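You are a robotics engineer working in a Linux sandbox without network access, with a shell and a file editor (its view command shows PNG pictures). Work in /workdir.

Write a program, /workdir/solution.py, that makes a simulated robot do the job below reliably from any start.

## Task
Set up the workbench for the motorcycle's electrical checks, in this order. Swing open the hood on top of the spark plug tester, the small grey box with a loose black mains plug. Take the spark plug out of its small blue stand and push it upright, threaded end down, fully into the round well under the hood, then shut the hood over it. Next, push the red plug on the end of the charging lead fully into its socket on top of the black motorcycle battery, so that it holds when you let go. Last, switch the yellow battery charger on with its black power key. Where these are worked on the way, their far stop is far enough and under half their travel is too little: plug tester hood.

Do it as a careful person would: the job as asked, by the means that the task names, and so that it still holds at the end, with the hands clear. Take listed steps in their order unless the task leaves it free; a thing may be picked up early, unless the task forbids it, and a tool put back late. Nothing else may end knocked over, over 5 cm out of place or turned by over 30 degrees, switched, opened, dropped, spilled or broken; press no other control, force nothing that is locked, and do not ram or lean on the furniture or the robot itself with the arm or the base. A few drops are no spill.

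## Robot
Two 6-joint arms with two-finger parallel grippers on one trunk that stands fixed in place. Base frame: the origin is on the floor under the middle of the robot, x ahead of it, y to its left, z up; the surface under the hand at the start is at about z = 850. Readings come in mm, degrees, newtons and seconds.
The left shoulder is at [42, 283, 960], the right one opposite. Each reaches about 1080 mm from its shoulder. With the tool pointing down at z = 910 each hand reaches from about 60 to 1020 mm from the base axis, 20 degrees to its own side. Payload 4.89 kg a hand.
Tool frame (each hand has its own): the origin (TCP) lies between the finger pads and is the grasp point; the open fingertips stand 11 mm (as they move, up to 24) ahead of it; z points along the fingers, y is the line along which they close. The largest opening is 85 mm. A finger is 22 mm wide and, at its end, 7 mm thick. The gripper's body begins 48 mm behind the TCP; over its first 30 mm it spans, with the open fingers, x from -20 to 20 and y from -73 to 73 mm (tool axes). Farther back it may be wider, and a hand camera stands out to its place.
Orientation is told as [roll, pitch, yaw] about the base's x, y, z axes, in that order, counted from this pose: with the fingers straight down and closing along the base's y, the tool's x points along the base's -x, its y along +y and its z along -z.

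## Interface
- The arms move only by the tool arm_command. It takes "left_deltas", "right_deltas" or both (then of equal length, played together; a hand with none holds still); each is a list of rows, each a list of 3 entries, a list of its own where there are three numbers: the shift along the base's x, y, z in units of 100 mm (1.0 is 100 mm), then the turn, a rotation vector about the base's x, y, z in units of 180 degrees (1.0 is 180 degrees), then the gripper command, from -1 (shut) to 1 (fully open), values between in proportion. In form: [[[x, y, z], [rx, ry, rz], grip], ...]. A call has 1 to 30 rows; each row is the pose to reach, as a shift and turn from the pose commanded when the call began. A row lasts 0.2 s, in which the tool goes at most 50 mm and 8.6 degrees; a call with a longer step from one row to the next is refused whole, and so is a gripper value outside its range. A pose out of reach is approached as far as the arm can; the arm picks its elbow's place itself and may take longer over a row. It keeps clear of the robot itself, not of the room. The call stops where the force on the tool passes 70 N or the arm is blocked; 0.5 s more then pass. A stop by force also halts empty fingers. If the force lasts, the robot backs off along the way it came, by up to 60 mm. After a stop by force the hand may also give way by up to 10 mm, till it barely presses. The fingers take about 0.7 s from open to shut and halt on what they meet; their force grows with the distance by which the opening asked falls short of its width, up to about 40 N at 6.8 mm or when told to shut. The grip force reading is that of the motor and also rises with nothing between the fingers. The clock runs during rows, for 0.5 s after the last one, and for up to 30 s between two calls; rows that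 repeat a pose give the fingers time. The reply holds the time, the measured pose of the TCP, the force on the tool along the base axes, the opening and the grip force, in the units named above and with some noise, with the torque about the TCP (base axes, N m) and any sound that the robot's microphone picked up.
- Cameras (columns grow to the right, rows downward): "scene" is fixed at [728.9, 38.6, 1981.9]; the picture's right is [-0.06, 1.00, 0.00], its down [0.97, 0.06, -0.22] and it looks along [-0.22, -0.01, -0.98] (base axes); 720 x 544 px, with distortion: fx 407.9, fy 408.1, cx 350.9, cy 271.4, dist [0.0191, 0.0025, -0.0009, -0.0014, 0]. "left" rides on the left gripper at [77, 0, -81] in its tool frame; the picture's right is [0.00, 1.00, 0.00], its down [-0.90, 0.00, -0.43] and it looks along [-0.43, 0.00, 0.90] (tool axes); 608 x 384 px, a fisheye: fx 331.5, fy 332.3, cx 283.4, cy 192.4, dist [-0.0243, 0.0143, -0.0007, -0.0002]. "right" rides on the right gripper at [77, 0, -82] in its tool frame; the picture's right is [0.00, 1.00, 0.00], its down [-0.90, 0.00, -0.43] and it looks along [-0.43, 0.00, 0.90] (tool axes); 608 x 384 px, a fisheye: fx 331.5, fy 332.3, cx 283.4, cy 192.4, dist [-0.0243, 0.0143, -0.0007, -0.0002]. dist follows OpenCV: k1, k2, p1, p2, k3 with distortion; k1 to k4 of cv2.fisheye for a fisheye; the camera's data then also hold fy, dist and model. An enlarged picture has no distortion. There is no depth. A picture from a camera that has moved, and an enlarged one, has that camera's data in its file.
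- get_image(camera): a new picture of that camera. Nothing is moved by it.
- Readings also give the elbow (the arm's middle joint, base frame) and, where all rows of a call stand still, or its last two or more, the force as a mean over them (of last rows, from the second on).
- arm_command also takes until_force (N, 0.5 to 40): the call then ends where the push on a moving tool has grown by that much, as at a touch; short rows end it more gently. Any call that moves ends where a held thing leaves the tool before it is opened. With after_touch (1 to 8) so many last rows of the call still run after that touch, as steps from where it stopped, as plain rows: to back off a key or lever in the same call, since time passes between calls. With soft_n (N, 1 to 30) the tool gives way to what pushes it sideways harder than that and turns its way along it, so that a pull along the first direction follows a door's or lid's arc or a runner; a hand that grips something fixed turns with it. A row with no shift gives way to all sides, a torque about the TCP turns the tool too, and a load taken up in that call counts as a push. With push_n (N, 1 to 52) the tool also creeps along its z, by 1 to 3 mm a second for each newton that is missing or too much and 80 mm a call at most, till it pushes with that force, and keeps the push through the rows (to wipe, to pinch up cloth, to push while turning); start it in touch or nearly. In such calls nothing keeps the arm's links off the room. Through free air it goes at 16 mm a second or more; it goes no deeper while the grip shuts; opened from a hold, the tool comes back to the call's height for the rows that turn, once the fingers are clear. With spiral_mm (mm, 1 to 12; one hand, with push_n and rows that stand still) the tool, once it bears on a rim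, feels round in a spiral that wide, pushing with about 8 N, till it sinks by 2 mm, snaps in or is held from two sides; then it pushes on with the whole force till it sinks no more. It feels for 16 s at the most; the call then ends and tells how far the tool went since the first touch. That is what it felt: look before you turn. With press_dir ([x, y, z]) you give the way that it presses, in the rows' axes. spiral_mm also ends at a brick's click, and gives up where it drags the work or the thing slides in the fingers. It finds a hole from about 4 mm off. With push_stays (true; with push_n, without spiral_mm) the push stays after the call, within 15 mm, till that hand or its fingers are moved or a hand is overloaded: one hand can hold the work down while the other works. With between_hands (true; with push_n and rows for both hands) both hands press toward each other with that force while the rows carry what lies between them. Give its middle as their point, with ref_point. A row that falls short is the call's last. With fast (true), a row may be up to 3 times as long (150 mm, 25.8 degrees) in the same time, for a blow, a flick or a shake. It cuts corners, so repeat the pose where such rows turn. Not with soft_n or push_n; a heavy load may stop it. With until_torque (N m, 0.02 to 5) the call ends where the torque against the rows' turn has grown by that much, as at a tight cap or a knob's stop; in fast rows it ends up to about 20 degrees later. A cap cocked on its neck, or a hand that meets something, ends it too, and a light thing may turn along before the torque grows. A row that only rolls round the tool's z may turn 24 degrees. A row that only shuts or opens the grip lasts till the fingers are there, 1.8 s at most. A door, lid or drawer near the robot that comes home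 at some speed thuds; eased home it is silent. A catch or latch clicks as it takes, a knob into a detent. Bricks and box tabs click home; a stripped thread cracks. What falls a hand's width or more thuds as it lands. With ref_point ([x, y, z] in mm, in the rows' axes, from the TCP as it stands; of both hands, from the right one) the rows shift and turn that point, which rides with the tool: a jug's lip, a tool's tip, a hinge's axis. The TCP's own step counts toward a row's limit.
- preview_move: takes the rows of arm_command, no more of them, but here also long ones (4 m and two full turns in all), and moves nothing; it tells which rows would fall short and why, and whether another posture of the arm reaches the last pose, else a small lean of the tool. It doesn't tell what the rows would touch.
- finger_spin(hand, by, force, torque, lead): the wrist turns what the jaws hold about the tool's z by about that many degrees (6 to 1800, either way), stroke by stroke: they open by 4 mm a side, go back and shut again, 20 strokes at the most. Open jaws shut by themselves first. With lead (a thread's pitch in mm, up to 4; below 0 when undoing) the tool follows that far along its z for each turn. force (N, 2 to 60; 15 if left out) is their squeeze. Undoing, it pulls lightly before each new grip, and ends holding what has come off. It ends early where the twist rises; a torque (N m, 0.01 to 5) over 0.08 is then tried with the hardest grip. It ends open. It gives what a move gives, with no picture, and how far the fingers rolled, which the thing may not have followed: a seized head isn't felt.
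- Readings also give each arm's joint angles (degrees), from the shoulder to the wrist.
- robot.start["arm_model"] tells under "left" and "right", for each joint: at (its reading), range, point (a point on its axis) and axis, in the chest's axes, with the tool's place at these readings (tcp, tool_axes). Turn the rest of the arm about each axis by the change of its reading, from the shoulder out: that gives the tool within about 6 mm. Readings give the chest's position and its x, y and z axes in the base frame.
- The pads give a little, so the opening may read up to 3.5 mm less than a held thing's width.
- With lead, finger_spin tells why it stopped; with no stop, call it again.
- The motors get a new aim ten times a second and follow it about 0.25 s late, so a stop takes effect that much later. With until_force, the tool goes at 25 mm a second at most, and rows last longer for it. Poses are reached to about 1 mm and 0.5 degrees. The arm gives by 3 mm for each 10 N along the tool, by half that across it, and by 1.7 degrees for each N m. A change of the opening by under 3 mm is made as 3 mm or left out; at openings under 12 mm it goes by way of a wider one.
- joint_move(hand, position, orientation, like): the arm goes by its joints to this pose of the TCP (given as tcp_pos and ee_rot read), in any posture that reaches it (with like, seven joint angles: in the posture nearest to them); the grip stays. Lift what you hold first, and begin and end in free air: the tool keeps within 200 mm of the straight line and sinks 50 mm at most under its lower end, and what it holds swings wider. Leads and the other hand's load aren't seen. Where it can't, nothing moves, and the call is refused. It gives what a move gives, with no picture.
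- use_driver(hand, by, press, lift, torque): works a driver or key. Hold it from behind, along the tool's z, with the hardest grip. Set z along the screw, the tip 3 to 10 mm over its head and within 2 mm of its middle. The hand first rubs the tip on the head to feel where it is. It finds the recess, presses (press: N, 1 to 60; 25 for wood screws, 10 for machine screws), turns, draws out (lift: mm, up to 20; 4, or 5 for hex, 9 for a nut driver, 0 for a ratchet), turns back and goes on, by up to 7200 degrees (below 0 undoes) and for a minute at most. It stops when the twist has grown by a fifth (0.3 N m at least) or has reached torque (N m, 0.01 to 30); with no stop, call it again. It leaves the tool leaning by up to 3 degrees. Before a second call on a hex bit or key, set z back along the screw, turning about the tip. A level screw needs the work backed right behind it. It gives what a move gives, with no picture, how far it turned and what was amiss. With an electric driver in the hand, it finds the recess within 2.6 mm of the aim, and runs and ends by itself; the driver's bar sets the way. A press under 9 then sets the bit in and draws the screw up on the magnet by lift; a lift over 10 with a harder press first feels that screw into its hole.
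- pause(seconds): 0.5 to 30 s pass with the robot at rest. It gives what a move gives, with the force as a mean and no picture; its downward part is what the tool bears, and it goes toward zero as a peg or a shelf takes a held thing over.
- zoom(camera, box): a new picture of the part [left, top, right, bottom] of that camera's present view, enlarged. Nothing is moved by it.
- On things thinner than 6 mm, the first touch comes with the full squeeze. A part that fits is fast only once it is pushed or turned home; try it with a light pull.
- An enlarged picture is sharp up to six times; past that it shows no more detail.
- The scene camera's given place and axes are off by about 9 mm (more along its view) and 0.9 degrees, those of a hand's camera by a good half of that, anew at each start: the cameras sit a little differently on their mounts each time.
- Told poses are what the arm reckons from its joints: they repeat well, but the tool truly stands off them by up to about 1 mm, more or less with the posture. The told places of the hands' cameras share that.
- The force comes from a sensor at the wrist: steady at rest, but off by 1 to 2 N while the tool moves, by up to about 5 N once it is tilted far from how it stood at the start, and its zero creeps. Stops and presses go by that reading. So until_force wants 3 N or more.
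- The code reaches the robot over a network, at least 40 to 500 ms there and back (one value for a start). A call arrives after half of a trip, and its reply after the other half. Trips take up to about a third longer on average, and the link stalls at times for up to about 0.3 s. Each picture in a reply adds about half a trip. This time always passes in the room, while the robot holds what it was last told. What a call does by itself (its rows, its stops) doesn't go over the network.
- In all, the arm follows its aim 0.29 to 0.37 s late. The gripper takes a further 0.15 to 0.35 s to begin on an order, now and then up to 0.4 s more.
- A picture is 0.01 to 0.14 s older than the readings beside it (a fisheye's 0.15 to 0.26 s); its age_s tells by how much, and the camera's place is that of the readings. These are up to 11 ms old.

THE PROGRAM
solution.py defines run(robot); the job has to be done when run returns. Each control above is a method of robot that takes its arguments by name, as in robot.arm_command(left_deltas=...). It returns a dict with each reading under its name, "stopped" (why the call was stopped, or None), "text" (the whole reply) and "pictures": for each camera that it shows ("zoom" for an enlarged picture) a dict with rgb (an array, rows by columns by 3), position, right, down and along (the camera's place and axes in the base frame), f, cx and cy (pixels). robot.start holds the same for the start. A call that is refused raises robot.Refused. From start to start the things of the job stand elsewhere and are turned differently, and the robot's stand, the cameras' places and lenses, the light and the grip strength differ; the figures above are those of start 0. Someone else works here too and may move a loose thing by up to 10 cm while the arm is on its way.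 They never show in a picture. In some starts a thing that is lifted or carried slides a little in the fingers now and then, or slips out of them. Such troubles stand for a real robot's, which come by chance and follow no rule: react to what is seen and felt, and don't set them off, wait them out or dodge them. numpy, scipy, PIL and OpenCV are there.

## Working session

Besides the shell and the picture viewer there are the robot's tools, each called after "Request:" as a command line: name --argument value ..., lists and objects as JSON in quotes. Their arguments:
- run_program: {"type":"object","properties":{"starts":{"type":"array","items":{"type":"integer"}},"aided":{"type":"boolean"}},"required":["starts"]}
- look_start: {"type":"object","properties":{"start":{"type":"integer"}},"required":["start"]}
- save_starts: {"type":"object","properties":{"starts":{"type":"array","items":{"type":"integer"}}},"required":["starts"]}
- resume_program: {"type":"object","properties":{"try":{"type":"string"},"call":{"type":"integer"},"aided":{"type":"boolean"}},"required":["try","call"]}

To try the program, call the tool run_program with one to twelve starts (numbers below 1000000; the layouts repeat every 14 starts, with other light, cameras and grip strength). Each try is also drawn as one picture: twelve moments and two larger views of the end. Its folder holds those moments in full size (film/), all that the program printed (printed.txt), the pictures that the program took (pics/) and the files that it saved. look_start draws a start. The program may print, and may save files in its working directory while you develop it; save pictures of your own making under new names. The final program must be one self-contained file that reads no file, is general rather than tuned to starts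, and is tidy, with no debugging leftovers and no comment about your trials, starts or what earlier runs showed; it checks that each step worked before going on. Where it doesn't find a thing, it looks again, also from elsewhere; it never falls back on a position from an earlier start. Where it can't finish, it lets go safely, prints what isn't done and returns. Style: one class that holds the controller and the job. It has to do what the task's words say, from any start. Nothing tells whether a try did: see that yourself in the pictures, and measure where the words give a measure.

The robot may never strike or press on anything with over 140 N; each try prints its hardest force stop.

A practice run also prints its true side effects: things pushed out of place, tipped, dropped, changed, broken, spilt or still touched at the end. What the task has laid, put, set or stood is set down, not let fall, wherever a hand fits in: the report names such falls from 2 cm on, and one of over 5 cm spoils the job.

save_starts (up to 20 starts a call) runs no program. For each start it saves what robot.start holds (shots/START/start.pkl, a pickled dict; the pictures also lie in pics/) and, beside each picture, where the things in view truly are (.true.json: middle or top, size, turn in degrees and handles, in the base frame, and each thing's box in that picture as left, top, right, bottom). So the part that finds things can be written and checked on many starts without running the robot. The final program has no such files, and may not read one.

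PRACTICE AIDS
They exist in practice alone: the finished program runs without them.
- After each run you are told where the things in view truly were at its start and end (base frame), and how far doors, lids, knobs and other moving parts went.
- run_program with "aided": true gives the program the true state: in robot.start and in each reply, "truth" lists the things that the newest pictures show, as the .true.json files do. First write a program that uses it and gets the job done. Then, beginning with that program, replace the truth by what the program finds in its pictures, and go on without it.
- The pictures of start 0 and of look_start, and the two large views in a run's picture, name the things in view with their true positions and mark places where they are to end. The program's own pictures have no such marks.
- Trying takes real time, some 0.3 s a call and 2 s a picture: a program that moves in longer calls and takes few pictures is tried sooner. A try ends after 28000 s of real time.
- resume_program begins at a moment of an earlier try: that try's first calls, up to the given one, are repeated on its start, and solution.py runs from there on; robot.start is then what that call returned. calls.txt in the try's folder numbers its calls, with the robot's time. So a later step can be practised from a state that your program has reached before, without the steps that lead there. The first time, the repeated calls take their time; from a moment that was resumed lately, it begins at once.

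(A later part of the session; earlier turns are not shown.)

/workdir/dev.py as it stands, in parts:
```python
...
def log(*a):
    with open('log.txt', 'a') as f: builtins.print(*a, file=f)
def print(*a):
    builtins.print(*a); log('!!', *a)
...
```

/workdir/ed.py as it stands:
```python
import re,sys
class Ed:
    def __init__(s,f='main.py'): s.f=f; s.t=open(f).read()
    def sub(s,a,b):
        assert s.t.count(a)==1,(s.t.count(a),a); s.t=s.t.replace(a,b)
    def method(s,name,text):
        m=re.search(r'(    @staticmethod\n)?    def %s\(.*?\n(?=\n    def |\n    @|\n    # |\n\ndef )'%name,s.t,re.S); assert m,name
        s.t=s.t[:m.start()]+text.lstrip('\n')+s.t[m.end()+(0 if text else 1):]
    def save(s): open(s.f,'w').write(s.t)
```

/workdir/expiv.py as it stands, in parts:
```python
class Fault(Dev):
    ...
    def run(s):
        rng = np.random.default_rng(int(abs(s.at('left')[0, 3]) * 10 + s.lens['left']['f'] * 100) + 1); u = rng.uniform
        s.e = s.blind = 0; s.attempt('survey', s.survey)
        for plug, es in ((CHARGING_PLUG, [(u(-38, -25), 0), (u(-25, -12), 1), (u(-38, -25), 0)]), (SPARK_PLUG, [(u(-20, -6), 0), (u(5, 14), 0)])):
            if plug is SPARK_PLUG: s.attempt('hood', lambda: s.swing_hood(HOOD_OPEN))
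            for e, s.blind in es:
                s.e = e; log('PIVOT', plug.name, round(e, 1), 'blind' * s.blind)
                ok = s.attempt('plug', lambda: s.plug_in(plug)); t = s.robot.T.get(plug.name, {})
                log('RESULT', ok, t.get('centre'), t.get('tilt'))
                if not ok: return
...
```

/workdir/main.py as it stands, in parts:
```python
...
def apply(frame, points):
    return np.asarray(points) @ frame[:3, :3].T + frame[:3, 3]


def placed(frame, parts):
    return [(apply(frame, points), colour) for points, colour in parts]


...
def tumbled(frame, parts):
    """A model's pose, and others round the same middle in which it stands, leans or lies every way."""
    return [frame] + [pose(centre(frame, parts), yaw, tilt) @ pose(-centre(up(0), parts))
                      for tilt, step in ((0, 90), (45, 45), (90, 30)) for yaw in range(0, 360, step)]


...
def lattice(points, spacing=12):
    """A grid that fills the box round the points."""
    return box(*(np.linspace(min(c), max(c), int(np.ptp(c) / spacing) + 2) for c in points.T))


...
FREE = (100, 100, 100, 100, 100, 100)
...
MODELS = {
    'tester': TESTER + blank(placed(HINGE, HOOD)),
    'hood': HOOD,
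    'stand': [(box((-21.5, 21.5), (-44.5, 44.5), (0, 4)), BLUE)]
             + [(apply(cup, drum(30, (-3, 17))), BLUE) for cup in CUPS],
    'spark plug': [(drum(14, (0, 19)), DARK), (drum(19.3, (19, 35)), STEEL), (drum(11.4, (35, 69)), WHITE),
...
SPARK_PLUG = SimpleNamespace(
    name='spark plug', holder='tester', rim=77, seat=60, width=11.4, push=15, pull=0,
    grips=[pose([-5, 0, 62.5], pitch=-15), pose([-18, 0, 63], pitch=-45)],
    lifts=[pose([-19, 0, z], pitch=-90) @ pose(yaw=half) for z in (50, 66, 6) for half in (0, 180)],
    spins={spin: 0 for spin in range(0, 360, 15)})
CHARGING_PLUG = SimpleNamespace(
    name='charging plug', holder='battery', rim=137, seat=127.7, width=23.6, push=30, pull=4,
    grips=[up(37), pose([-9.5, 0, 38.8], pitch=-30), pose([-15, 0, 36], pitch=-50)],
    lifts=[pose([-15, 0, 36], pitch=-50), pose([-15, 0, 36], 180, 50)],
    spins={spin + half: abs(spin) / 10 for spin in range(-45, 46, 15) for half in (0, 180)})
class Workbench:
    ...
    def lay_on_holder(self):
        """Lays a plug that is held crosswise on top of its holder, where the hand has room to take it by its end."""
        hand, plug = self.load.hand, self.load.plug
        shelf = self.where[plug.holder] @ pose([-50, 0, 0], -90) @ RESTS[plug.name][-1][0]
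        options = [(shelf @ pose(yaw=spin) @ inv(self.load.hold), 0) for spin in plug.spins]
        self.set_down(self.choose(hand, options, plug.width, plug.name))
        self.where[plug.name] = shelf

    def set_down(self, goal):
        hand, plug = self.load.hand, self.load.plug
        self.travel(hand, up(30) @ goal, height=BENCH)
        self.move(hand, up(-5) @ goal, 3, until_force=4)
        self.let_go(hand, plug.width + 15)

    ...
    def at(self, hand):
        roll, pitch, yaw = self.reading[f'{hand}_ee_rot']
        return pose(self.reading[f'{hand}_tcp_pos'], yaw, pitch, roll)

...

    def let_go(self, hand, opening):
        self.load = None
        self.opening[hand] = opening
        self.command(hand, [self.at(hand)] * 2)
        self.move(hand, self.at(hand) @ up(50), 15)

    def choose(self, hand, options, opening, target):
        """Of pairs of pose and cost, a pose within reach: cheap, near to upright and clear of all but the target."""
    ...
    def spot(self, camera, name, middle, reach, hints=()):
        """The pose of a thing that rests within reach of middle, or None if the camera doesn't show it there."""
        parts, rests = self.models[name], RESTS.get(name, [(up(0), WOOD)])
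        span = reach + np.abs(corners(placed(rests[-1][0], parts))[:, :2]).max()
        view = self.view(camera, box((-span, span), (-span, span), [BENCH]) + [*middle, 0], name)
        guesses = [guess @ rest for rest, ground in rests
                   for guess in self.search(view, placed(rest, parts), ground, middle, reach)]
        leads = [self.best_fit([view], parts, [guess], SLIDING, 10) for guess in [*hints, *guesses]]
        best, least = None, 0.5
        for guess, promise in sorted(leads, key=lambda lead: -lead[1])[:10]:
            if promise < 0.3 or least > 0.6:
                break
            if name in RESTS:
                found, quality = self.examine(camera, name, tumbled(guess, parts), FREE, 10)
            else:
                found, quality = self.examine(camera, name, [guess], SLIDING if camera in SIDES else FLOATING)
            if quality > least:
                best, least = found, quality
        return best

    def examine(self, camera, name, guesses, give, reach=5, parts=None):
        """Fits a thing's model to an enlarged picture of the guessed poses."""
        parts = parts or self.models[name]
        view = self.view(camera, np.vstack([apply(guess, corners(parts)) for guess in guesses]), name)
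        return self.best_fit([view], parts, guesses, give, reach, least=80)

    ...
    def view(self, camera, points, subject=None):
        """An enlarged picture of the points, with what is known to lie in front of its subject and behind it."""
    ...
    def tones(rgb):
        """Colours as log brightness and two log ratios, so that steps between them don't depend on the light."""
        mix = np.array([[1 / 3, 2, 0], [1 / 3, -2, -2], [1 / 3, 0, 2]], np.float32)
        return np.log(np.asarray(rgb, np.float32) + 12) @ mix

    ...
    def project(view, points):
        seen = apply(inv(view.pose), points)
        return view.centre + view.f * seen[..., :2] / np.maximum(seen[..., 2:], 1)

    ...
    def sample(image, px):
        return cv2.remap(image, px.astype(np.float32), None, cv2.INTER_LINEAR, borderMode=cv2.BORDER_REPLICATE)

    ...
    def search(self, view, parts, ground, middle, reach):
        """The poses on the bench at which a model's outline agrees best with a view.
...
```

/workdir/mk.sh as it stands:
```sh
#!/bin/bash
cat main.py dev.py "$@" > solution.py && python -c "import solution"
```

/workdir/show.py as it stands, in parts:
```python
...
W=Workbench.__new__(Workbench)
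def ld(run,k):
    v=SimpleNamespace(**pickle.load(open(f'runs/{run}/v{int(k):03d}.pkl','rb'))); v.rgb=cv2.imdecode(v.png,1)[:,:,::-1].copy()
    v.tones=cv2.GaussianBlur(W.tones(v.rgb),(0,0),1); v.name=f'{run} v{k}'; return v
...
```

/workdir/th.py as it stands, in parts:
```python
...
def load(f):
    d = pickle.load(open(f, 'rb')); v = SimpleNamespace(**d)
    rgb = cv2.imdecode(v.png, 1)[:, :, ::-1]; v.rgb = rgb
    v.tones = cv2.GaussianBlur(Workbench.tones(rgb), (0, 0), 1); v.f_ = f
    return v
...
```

View /workdir/tmp/a.png

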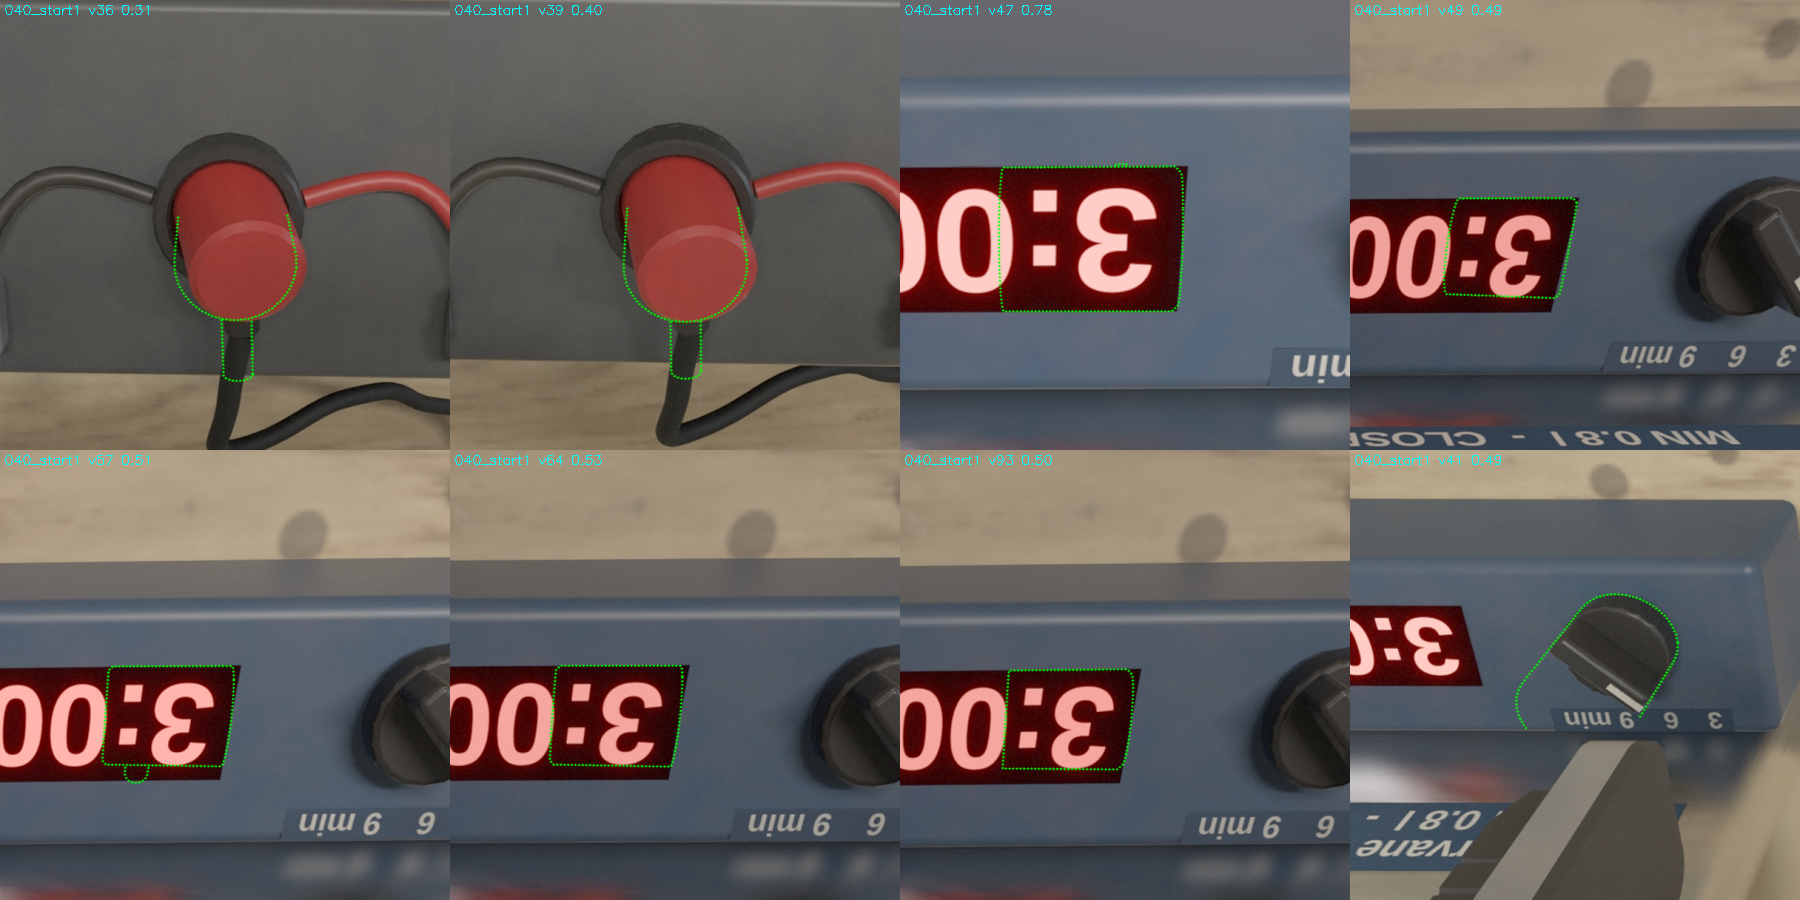

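```bash
cd /workdir && cat > tc.py <<'E'
from show import *
import glob,re,os
rows=[]
for f in sorted(glob.glob('runs/0[2-4]*/log.txt')):
    run=f.split('/')[1]
    for l in open(f):
        m=re.search(r'v(\d+) #\d+ (measure|check [slr]) (\w+) plug q([\d.]+).*err \[(.*?)\] tilt (\d+)',l)
        if not m or float(m.group(4))<0.36 or not os.path.exists(f'runs/{run}/v{int(m.group(1)):03d}.pkl'): continue
        e=norm([float(x) for x in m.group(5).split()])
        v=ld(run,m.group(1)); parts,_,give,_,found,q=v.best
        if any(c is None for _,c in parts): continue
        if m.group(2)!='measure' and tuple(give)!=FREE: continue
        name=m.group(3)+' plug'
        body,colour=MODELS[name][1 if 'ch' in name else 2]
        core=body.mean(0)+0.6*(lattice(body,4)-body.mean(0))
        t=W.sample(v.tones,W.project(v,apply(found,core))[None])[0]-W.tones(colour)
        rows.append((name,m.group(2),run,int(m.group(1)),q,e,t,found[2,3]))
pickle.dump(rows,open('tmp/tc.pkl','wb'))
E
python tc.py; python - <<'E'
import pickle,numpy as np
np.set_printoptions(precision=2,suppress=True,linewidth=200)
R=pickle.load(open('/workdir/tmp/tc.pkl','rb'))
for name in ('charging plug','spark plug'):
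  for kind in ('measure','check l','check r','check s'):
    for lab,sel in (('true',lambda e:e<(10 if kind=='measure' else 40)),('false',lambda e:e>60)):
        r=[x for x in R if x[0]==name and x[1]==kind and sel(x[5])]
        if not r: continue
        d=np.array([np.percentile(np.linalg.norm(x[6],axis=1),60) for x in r]); med=np.array([np.median(x[6],0) for x in r])
        print(name,kind,lab,len(r),'d60 pct',np.percentile(d,[0,10,50,90,98,100]),'med lo',med.min(0),'hi',med.max(0))
E
```

```text
Traceback (most recent call last):
  File "/workdir/tc.py", line 10, in <module>
    v=ld(run,m.group(1)); parts,_,give,_,found,q=v.best
                                                 ^^^^^^
AttributeError: 'types.SimpleNamespace' object has no attribute 'best'
Traceback (most recent call last):
  File "<stdin>", line 3, in <module>
FileNotFoundError: [Errno 2] No such file or directory: '/workdir/tmp/tc.pkl'
```

```bash
cd /workdir && sed -i "s/v=ld(run,m.group(1)); parts/v=ld(run,m.group(1))\n        if not hasattr(v,'best'): continue\n        parts/" tc.py && python tc.py; cat > tc2.py <<'E'
import pickle,numpy as np
np.set_printoptions(precision=2,suppress=True,linewidth=200)
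R=pickle.load(open('/workdir/tmp/tc.pkl','rb'))
for name in ('charging plug','spark plug'):
  for kind in ('measure','check l','check r','check s'):
    for lab,sel in (('true',lambda e:e<(10 if kind=='measure' else 40)),('false',lambda e:e>60)):
        r=[x for x in R if x[0]==name and x[1]==kind and sel(x[5])]
        if not r: continue
        d=np.array([np.percentile(np.linalg.norm(x[6],axis=1),60) for x in r]); med=np.array([np.median(x[6],0) for x in r])
        print(name,kind,lab,len(r),'d60 pct',np.percentile(d,[0,10,50,90,98,100]),'med lo',med.min(0),'hi',med.max(0))
E
python tc2.py
```

```text
charging plug measure true 171 d60 pct [0.12 0.21 0.38 0.55 0.87 2.09] med lo [-0.07 -2.05 -0.1 ] hi [0.74 0.47 0.27]
charging plug measure false 7 d60 pct [1.27 1.28 1.33 1.37 1.37 1.37] med lo [-0.91  0.08  0.08] hi [-0.64  0.45  0.13]
charging plug check l true 126 d60 pct [0.12 0.17 0.33 0.45 0.49 0.52] med lo [-0.21 -0.33 -0.12] hi [0.5  0.39 0.24]
charging plug check l false 4 d60 pct [0.27 0.82 2.13 2.21 2.23 2.23] med lo [-0.14 -2.17  0.05] hi [ 0.4  -0.06  0.32]
charging plug check r true 24 d60 pct [0.14 0.15 0.31 0.53 0.57 0.58] med lo [ 0.06  0.05 -0.12] hi [0.52 0.42 0.08]
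charging plug check r false 7 d60 pct [1.5  1.56 1.64 1.67 1.67 1.67] med lo [-0.82  0.37  0.1 ] hi [-0.66  0.75  0.14]
charging plug check s false 2 d60 pct [0.43 0.53 0.94 1.34 1.42 1.44] med lo [-0.25  0.03  0.01] hi [0.22 0.22 0.28]
spark plug measure true 203 d60 pct [0.1  0.14 0.25 0.43 0.49 0.59] med lo [-0.44 -0.17 -0.17] hi [0.47 0.11 0.16]
spark plug measure false 2 d60 pct [0.33 0.35 0.45 0.56 0.58 0.58] med lo [-0.56 -0.1  -0.14] hi [-0.25  0.09 -0.04]
spark plug check l true 103 d60 pct [0.1  0.12 0.23 0.4  0.51 0.76] med lo [-0.58 -0.15 -0.13] hi [0.45 0.09 0.11]
spark plug check l false 224 d60 pct [0.34 0.48 0.67 1.13 1.24 1.41] med lo [-1.24 -0.38 -0.35] hi [-0.16  0.3   0.5 ]
spark plug check r true 82 d60 pct [0.08 0.15 0.23 0.5  0.86 0.87] med lo [-0.79 -0.21 -0.15] hi [0.42 0.13 0.22]
spark plug check r false 143 d60 pct [0.32 0.42 0.59 1.87 3.86 3.96] med lo [-2.33 -0.53 -1.41] hi [0.25 3.16 0.59]
spark plug check s true 15 d60 pct [0.21 0.22 0.25 0.42 0.43 0.43] med lo [-0.23 -0.06 -0.17] hi [0.42 0.03 0.14]
spark plug check s false 62 d60 pct [0.31 0.4  0.72 3.13 3.26 3.29] med lo [-1.88 -0.2  -0.65] hi [0.6  2.47 0.35]
```

```bash
cd /workdir && cat > tc.py <<'E'
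from show import *
import glob,re,os
rows=[]
for f in sorted(glob.glob('runs/0[2-4]*/log.txt')):
    run=f.split('/')[1]; pend=[]
    for l in open(f):
        m=re.search(r'v(\d+) #\d+ check ([slr]) (\w+) plug q([\d.]+)(?:.*err \[(.*?)\] tilt (\d+))?',l)
        if m: pend.append(m)
        s=re.search(r' v(\d+) spot (\w) (\w+) plug',l)
        if not s: continue
        for m in pend:
            if int(m.group(1))<=int(s.group(1)) or float(m.group(4))<0.5: continue
            try: v=ld(run,m.group(1)); o=ld(run,s.group(1)); parts,_,give,_,found,q=v.best
            except Exception: continue
            name=m.group(3)+' plug'
            e=norm([float(x) for x in m.group(5).split()]) if m.group(5) else -1
            body,colour=max(MODELS[name], key=lambda part: np.ptp(part[0][:, 2]))
            core=apply(found,0.6*lattice(body,4)+0.4*body.mean(0))
            rows.append((name,m.group(2),run,int(m.group(1)),q,e,*[W.sample(x.tones,W.project(x,core)[None])[0]-W.tones(colour) for x in (v,o)],found[:3,3]))
        pend=[]
pickle.dump(rows,open('tmp/tc.pkl','wb'))
E
python tc.py; cat > tc2.py <<'E'
import pickle,numpy as np
np.set_printoptions(precision=2,suppress=True,linewidth=200)
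R=pickle.load(open('/workdir/tmp/tc.pkl','rb'))
def sc(t,p=80):
    t=t-[np.median(t[:,0]),0,0]; return np.percentile(np.linalg.norm(t,axis=1),p)
for name in ('charging plug','spark plug'):
  for kind in ('lr','s'):
    for lab,sel in (('true',lambda e:0<=e<(150 if kind=='s' else 40)),('unknown',lambda e:e<0),('false',lambda e:e>(150 if kind=='s' else 60))):
        r=[x for x in R if x[0]==name and x[1] in kind and sel(x[5])]
        if not r: continue
        print(name,kind,lab,len(r),*[np.percentile([sc(x[k]) for x in r],[0,10,50,90,98,100]) for k in (6,7)], 'abs', np.percentile([np.percentile(np.linalg.norm(x[7],axis=1),60) for x in r],[0,10,50,90,98,100]))
        if lab!='false': print('     ',[(x[2],x[3],round(float(sc(x[7])),2)) for x in sorted(r,key=lambda x:-sc(x[7]))[:4]])
E
python tc2.py
```

```text
charging plug lr true 150 [0.07 0.14 0.25 0.4  0.47 0.6 ] [0.06 0.13 0.24 0.39 0.44 0.58] abs [0.12 0.15 0.31 0.47 0.53 0.57]
      [('040_start2004', 43, 0.58), ('024_start34', 94, 0.48), ('024_start34', 81, 0.47), ('024_start33', 100, 0.44)]
charging plug lr false 7 [2.48 2.5  2.53 2.58 2.61 2.62] [1.41 1.42 1.47 1.58 1.62 1.63] abs [1.1  1.14 1.18 1.2  1.21 1.21]
charging plug s true 1 [0.4 0.4 0.4 0.4 0.4 0.4] [0.37 0.37 0.37 0.37 0.37 0.37] abs [0.41 0.41 0.41 0.41 0.41 0.41]
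      [('040_start8', 43, 0.37)]
charging plug s unknown 78 [0.07 0.12 0.29 0.47 0.52 0.53] [0.13 0.27 0.42 0.57 0.63 0.66] abs [0.22 0.28 0.43 0.64 0.86 0.87]
      [('023_start24', 10, 0.66), ('022_start24', 10, 0.66), ('025_start43', 10, 0.6), ('035_start2007', 10, 0.58)]
charging plug s false 1 [1.7 1.7 1.7 1.7 1.7 1.7] [0.86 0.86 0.86 0.86 0.86 0.86] abs [0.83 0.83 0.83 0.83 0.83 0.83]
spark plug lr true 158 [0.11 0.16 0.23 0.33 0.37 0.41] [0.09 0.15 0.21 0.32 0.37 0.4 ] abs [0.09 0.15 0.21 0.36 0.82 1.03]
      [('024_start33', 51, 0.4), ('023_start23', 49, 0.38), ('022_start23', 49, 0.38), ('021_start35', 49, 0.37)]
spark plug lr false 63 [0.12 0.24 0.48 0.76 0.8  0.87] [0.13 0.24 0.43 0.66 0.7  0.71] abs [0.36 0.43 0.57 1.27 1.34 2.4 ]
spark plug s true 6 [0.14 0.16 0.17 0.18 0.19 0.19] [0.13 0.15 0.16 0.22 0.23 0.23] abs [0.16 0.17 0.27 0.36 0.37 0.37]
      [('020_start29', 52, 0.23), ('020_start29', 85, 0.22), ('022_start26', 163, 0.16), ('022_start26', 67, 0.16)]
spark plug s false 3 [0.49 0.59 0.97 1.35 1.43 1.45] [0.35 0.39 0.53 1.04 1.14 1.17] abs [0.28 0.31 0.4  0.9  1.   1.03]
```

```bash
cd /workdir && grep -n -B12 -A12 "out of reach" runs/040_start6/log.txt | cut -c1-260 | sed -n 1,36p; echo; grep -n -E "PIVOT|RESULT|TRUTH|Could|hold lean" runs/040_start{6,8,11,2004}/log.txt | cut -c6-130
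```

```text
15-calib right [ 1.8 -8.4  7.4] [-0.1 -0.4  0.2] [0.97, 0.97]
16-PIVOT charging plug -22.4 blind
17-== #62 plug
18-  v24 #70 check l battery q0.97  [696.7 158.1 850. ] [89.3  0.   0. ] err [-0.3  0.1]
19- v23 spot l battery 7.5s True
20-  v25 #72 check l charging plug q0.14 NO [696.7 158.2 973.8] [87.9  0.  -0.1] err [-53.4 123.2 123.8] tilt 0
21-  v27 #78 check l charging plug q0.88  [750.1  35.2 849.8] [-1.2 -0.3  0.1] err [ 0.1  0.2 -0.2] tilt 0
22- v26 spot l charging plug 8.0s True
23-  v29 #84 measure charging plug q0.81 [750.3  35.2 849.4] [-1.3  0.   0. ] tilt 0 err [ 0.3  0.2 -0.6] tilt 0 -90.0
24-   #85 preview left hand would fall short: row 10, 11 (row 10: joint 6 at its end (1 is at the shoulder); short by 16.0 mm and 8.0 degrees; no clear posture reaches the last pose from here; it does with the tool turned by [13.0, -26.0, -8.0] deg
25-  choose left [755.2  32.2 885.3] [148.7 -22.4   0. ] clear 23.3
26-  v30 #91 check l charging plug q0.84  [749.6  35.1 849.4] [-2.   0.1  0. ] err [-0.3  0.1 -0.6] tilt 0
27:   #92 l [753.5  32.8 934.3] [  0.  -22.1 148.5] F [-0.7 -0.4  0.5] w 38.0   left hand out of reach, approached as far as the arm can: row 1 (row 1: joint 3 at its end (1 is at the shoulder); short by 3.0 mm and 1.0 degrees)
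28:!! Could not plug: the place is out of reach
29-  v32 #99 check l battery q0.98  [696.8 158.  850. ] [-90.8   0.    0. ] err [-0.2 -0. ]
30- v31 spot l battery 6.1s True
31-  v33 #101 check l charging plug q0.12 NO [696.7 158.  973.1] [91.5  0.  -0.1] err [-53.3 123.  123.1] tilt 0
32-  v35 #107 check l charging plug q0.87  [749.7  35.4 850.6] [-1.3 -0.4  0.1] err [-0.3  0.3  0.6] tilt 0
33- v34 spot l charging plug 8.0s True
34-  v37 #113 measure charging plug q0.82 [749.8  35.4 850.1] [-1.4  0.   0. ] tilt 0 err [-0.2  0.4  0.1] tilt 0 -90.0
35-  choose left [742.9  28.8 888.9] [ 43.6 -30.    0. ] clear 17.6
36-  v38 #120 check l charging plug q0.77  [750.   35.3 850.1] [-5. -0.  0.] err [0.  0.3 0.1] tilt 0
37-  choose left [ 690.2  151.2 1040.6] [ 43.7 -30.    0.2] clear 4.9
38-  v39 #130 check l battery q0.81  [697.8 158.2 849.7] [-90.7   0.    0. ] err [0.8 0.2]
39-  v40 #133 check l battery q0.76  [697.4 158.5 849.5] [-90.8   0.    0. ] err [0.4 0.5]
40-   #135 l [ 690.9  151.6 1023.1] [  0.3 -30.2  43.5] F [ 1.6  1.9 -0.5] w 23.1  stopped in row 12 (left hand): touch; the commanded pose now lies on t

040_start6/log.txt:16:PIVOT charging plug -22.4 blind
040_start6/log.txt:28:!! Could not plug: the place is out of reach
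040_start6/log.txt:43:   TRUTH True [698.0, 158.0, 993.0] 1
040_start6/log.txt:46:RESULT True [698.0, 158.0, 993.0] 1
040_start6/log.txt:57:PIVOT spark plug -14.5 blind
040_start6/log.txt:74:   TRUTH None [403.0, -48.0, 970.0] 12
040_start6/log.txt:75:!! Could not plug: the spark plug does not go in
040_start6/log.txt:80:     hold lean 15 -> 25 [-0.1 -8.5  0.7] before err [1.5 0.1 0.8] tilt 12
040_start6/log.txt:83:     hold lean 25 -> 25 [-0.   0.3 -0.7] before err [-0.4  0.5  0.5] tilt 2
040_start6/log.txt:89:   TRUTH True [401.0, -51.0, 951.0] 2
040_start6/log.txt:92:RESULT True [399.0, -51.0, 951.0] 0
040_start6/log.txt:93:PIVOT spark plug 12.5 blind
040_start6/log.txt:107:   TRUTH None [400.0, -47.0, 970.0] 11
040_start6/log.txt:108:!! Could not plug: the spark plug does not go in
040_start6/log.txt:113:     hold lean 15 -> 5 [-4.2 -7.2  2.9] before err [-2.2 -0.8 -0.7] tilt 11
040_start6/log.txt:116:     hold lean 5 -> 5 [-0.2 -0.2 -0.7] before err [-1.6 -0.9  1.7] tilt 1
040_start6/log.txt:122:   TRUTH True [400.0, -51.0, 951.0] 0
040_start6/log.txt:125:RESULT True [400.0, -51.0, 951.0] 0
040_start6/log.txt:126:PIVOT spark plug 9.3 
040_start6/log.txt:136:     hold lean 15 -> 5 [ 7.1 -4.1  0.6] before err [-2.7 -0.8  0.3] tilt 9
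040_start6/log.txt:139:     hold lean 5 -> 5 [ 0.2 -0.1 -0.8] before err [-1.  -0.1  0.3] tilt 1
040_start6/log.txt:145:   TRUTH True [401.0, -50.0, 951.0] 1
040_start6/log.txt:148:RESULT True [401.0, -51.0, 951.0] 0
040_start8/log.txt:16:PIVOT charging plug -19.6 blind
040_start8/log.txt:34:   TRUTH False [683.0, 236.0, 997.0] 16
040_start8/log.txt:37:!! Could not plug: the charging plug does not sit fully in the battery
040_start8/log.txt:54:     hold lean 30 -> 25 [ 1.8  1.7 -0.3] before err [-0.2  0.2  0.3] tilt 2
040_start8/log.txt:60:   TRUTH True [682.0, 233.0, 993.0] 1
040_start8/log.txt:63:RESULT True [682.0, 233.0, 993.0] 1
040_start8/log.txt:74:PIVOT spark plug -12.5 blind
040_start8/log.txt:91:   TRUTH True [404.0, 1.0, 952.0] 6
040_start8/log.txt:94:RESULT True [401.0, 0.0, 951.0] 0
040_start8/log.txt:95:PIVOT spark plug 9.0 blind
040_start8/log.txt:109:   TRUTH None [399.0, 2.0, 970.0] 17
040_start8/log.txt:110:!! Could not plug: the spark plug does not go in
040_start8/log.txt:115:     hold lean 15 -> -0 [ -3.7 -14.7  -0.3] before err [-2.3 -1.5 -0.5] tilt 17
040_start8/log.txt:118:     hold lean -0 -> -0 [0.3 0.1 0.6] before err [ 1.1  0.1 -3.1] tilt 2
040_start8/log.txt:124:   TRUTH True [399.0, -1.0, 952.0] 1
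040_start8/log.txt:127:RESULT True [400.0, 0.0, 951.0] 0
040_start8/log.txt:128:PIVOT spark plug 11.4 
040_start8/log.txt:141:     hold lean 15 -> 0 [-13.7  -0.2   3.3] before err [-6.6 -0.3 -0.3] tilt 11
040_start8/log.txt:144:     hold lean 0 -> 5 [3.7 0.4 4.1] before err [-3.5 -0.   2.3] tilt 3
040_start8/log.txt:150:   TRUTH None [406.0, 4.0, 970.0] 3
040_start8/log.txt:151:!! Could not plug: the spark plug does not go in
040_start8/log.txt:156:     hold lean 5 -> 0 [-5.3 -0.2 -4.1] before err [-4.4  0.4  4.9] tilt 4
040_start8/log.txt:162:   TRUTH True [401.0, -1.0, 951.0] 1
040_start8/log.txt:165:RESULT True [400.0, -1.0, 951.0] 0
040_start11/log.txt:16:PIVOT charging plug -24.2 blind
040_start11/log.txt:34:   TRUTH False [687.0, 151.0, 996.0] 16
040_start11/log.txt:38:!! Could not plug: the charging plug does not sit fully in the battery
040_start11/log.txt:47:     hold lean 30 -> 25 [ 2.9  0.2 -0.5] before err [-1.7  0.4  0.9] tilt 4
040_start11/log.txt:53:   TRUTH True [686.0, 150.0, 993.0] 3
040_start11/log.txt:57:RESULT True [686.0, 150.0, 993.0] 3
040_start11/log.txt:68:PIVOT spark plug -9.5 blind
040_start11/log.txt:85:   TRUTH True [401.0, -53.0, 951.0] 4
040_start11/log.txt:88:RESULT True [399.0, -51.0, 951.0] 0
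040_start11/log.txt:89:PIVOT spark plug 13.7 blind
040_start11/log.txt:103:   TRUTH None [400.0, -47.0, 970.0] 12
040_start11/log.txt:104:!! Could not plug: the spark plug does not go in
040_start11/log.txt:109:     hold lean 15 -> 5 [-5.8 -5.8  3.2] before err [-1.7 -0.2 -0.9] tilt 12
040_start11/log.txt:112:     hold lean 5 -> 4 [0.  0.2 0.7] before err [-0.8 -0.5  2.2] tilt 3
040_start11/log.txt:118:   TRUTH True [401.0, -49.0, 951.0] 1
040_start11/log.txt:122:RESULT True [402.0, -50.0, 951.0] 0
040_start11/log.txt:123:PIVOT spark plug 9.2 
040_start11/log.txt:133:     hold lean 15 -> 5 [ 9.8 -2.6 -1.8] before err [-1.3 -0.2  0.3] tilt 9
040_start11/log.txt:136:     hold lean 5 -> 5 [-0.2 -0.   0.2] before err [ 1.4 -0.3 -2.8] tilt 1
040_start11/log.txt:142:   TRUTH True [399.0, -50.0, 951.0] 0
040_start11/log.txt:145:RESULT True [399.0, -50.0, 951.0] 0
040_start2004/log.txt:16:PIVOT charging plug -13.9 blind
040_start2004/log.txt:34:   TRUTH False [688.0, 90.0, 997.0] 18
040_start2004/log.txt:37:!! Could not plug: the charging plug does not sit fully in the battery
040_start2004/log.txt:53:     hold lean -0 -> -1 [ 0.  -0.  -0.2] before err [0.7 0.3 0.1] tilt 1
040_start2004/log.txt:59:   TRUTH True [691.0, 87.0, 993.0] 1
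040_start2004/log.txt:62:RESULT True [691.0, 87.0, 993.0] 0
040_start2004/log.txt:73:PIVOT spark plug -15.4 blind
040_start2004/log.txt:84:!! Could not plug: the fingers stand at 18 mm instead of 11
040_start2004/log.txt:100:   TRUTH True [399.0, -100.0, 951.0] 0
040_start2004/log.txt:103:RESULT True [399.0, -100.0, 951.0] 0
040_start2004/log.txt:104:PIVOT spark plug 13.6 blind
040_start2004/log.txt:118:   TRUTH None [398.0, -100.0, 969.0] 11
040_start2004/log.txt:119:!! Could not plug: the spark plug does not go in
040_start2004/log.txt:124:     hold lean 15 -> 5 [ 7.8 -4.7 -0.5] before err [-2.   0.1  2.4] tilt 11
040_start2004/log.txt:127:     hold lean 5 -> 4 [-0.  -0.   0.1] before err [ 0.  -0.1  1. ] tilt 1
040_start2004/log.txt:133:   TRUTH True [400.0, -100.0, 951.0] 1
040_start2004/log.txt:136:RESULT True [400.0, -101.0, 951.0] 0
040_start2004/log.txt:137:PIVOT spark plug 9.2 
040_start2004/log.txt:147:     hold lean 15 -> 5 [10.2 -0.1 -1.8] before err [-1.4  1.   0.5] tilt 9
040_start2004/log.txt:150:     hold lean 5 -> 5 [-0.1 -0.   0.1] before err [ 1.7  0.3 -2.4] tilt 1
040_start2004/log.txt:156:   TRUTH True [399.0, -100.0, 951.0] 0
040_start2004/log.txt:159:RESULT True [399.0, -100.0, 951.0] 0
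```

```bash
cd /workdir && python - <<'E'
from ed import Ed
e=Ed()
e.sub('''                found, quality = self.examine(camera, name, tumbled(guess, parts), FREE, 10)
''','''                found, quality = self.examine(camera, name, tumbled(guess, parts), FREE, 10)
                quality *= self.has_colour(view, placed(found, parts), name)
''')
e.sub("quality *= self.has_colour(view, placed(found, parts), name)","quality *= self.has_colour(view, name, found)")
e.sub('''    def examine(self, camera,''','''    def has_colour(self, view, name, found):
        """Whether the longest part of a plug shows its own colour, and evenly, however bright the light."""
        points, colour = max(MODELS[name], key=lambda part: np.ptp(part[0][:, 2]))
        core = apply(found, 0.6 * lattice(points, 4) + 0.4 * points.mean(0))
        off = self.sample(view.tones, self.project(view, core)[None])[0] - self.tones(colour)
        return np.percentile(norm(off - [np.median(off[:, 0]), 0, 0], axis=1), 80) < 1

    def examine(self, camera,''')
e.sub('''    def let_go(self, hand, opening):
        self.load = None
''','''    def let_go(self, hand, opening):
        if self.load:
            self.where[self.load.plug.name] = self.at(hand) @ self.load.hold
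        self.load = None
''')
e.sub('''        self.set_down(self.choose(hand, options, plug.width, plug.name))
        self.where[plug.name] = shelf
''','''        self.set_down(self.choose(hand, options, plug.width, plug.name))
''')
e.save()
t=open('expiv.py').read()
t=t.replace("((CHARGING_PLUG, [(u(-38, -25), 0), (u(-25, -12), 1), (u(-38, -25), 0)]), (SPARK_PLUG, [(u(-20, -6), 0), (u(5, 14), 0)]))","((CHARGING_PLUG, [(u(-25, -12), 1), (u(-34, -20), 1), (u(10, 22), 1)]),)")
open('expiv2.py','w').write(t)
E
./mk.sh expiv2.py
```

```text
(no output)
```

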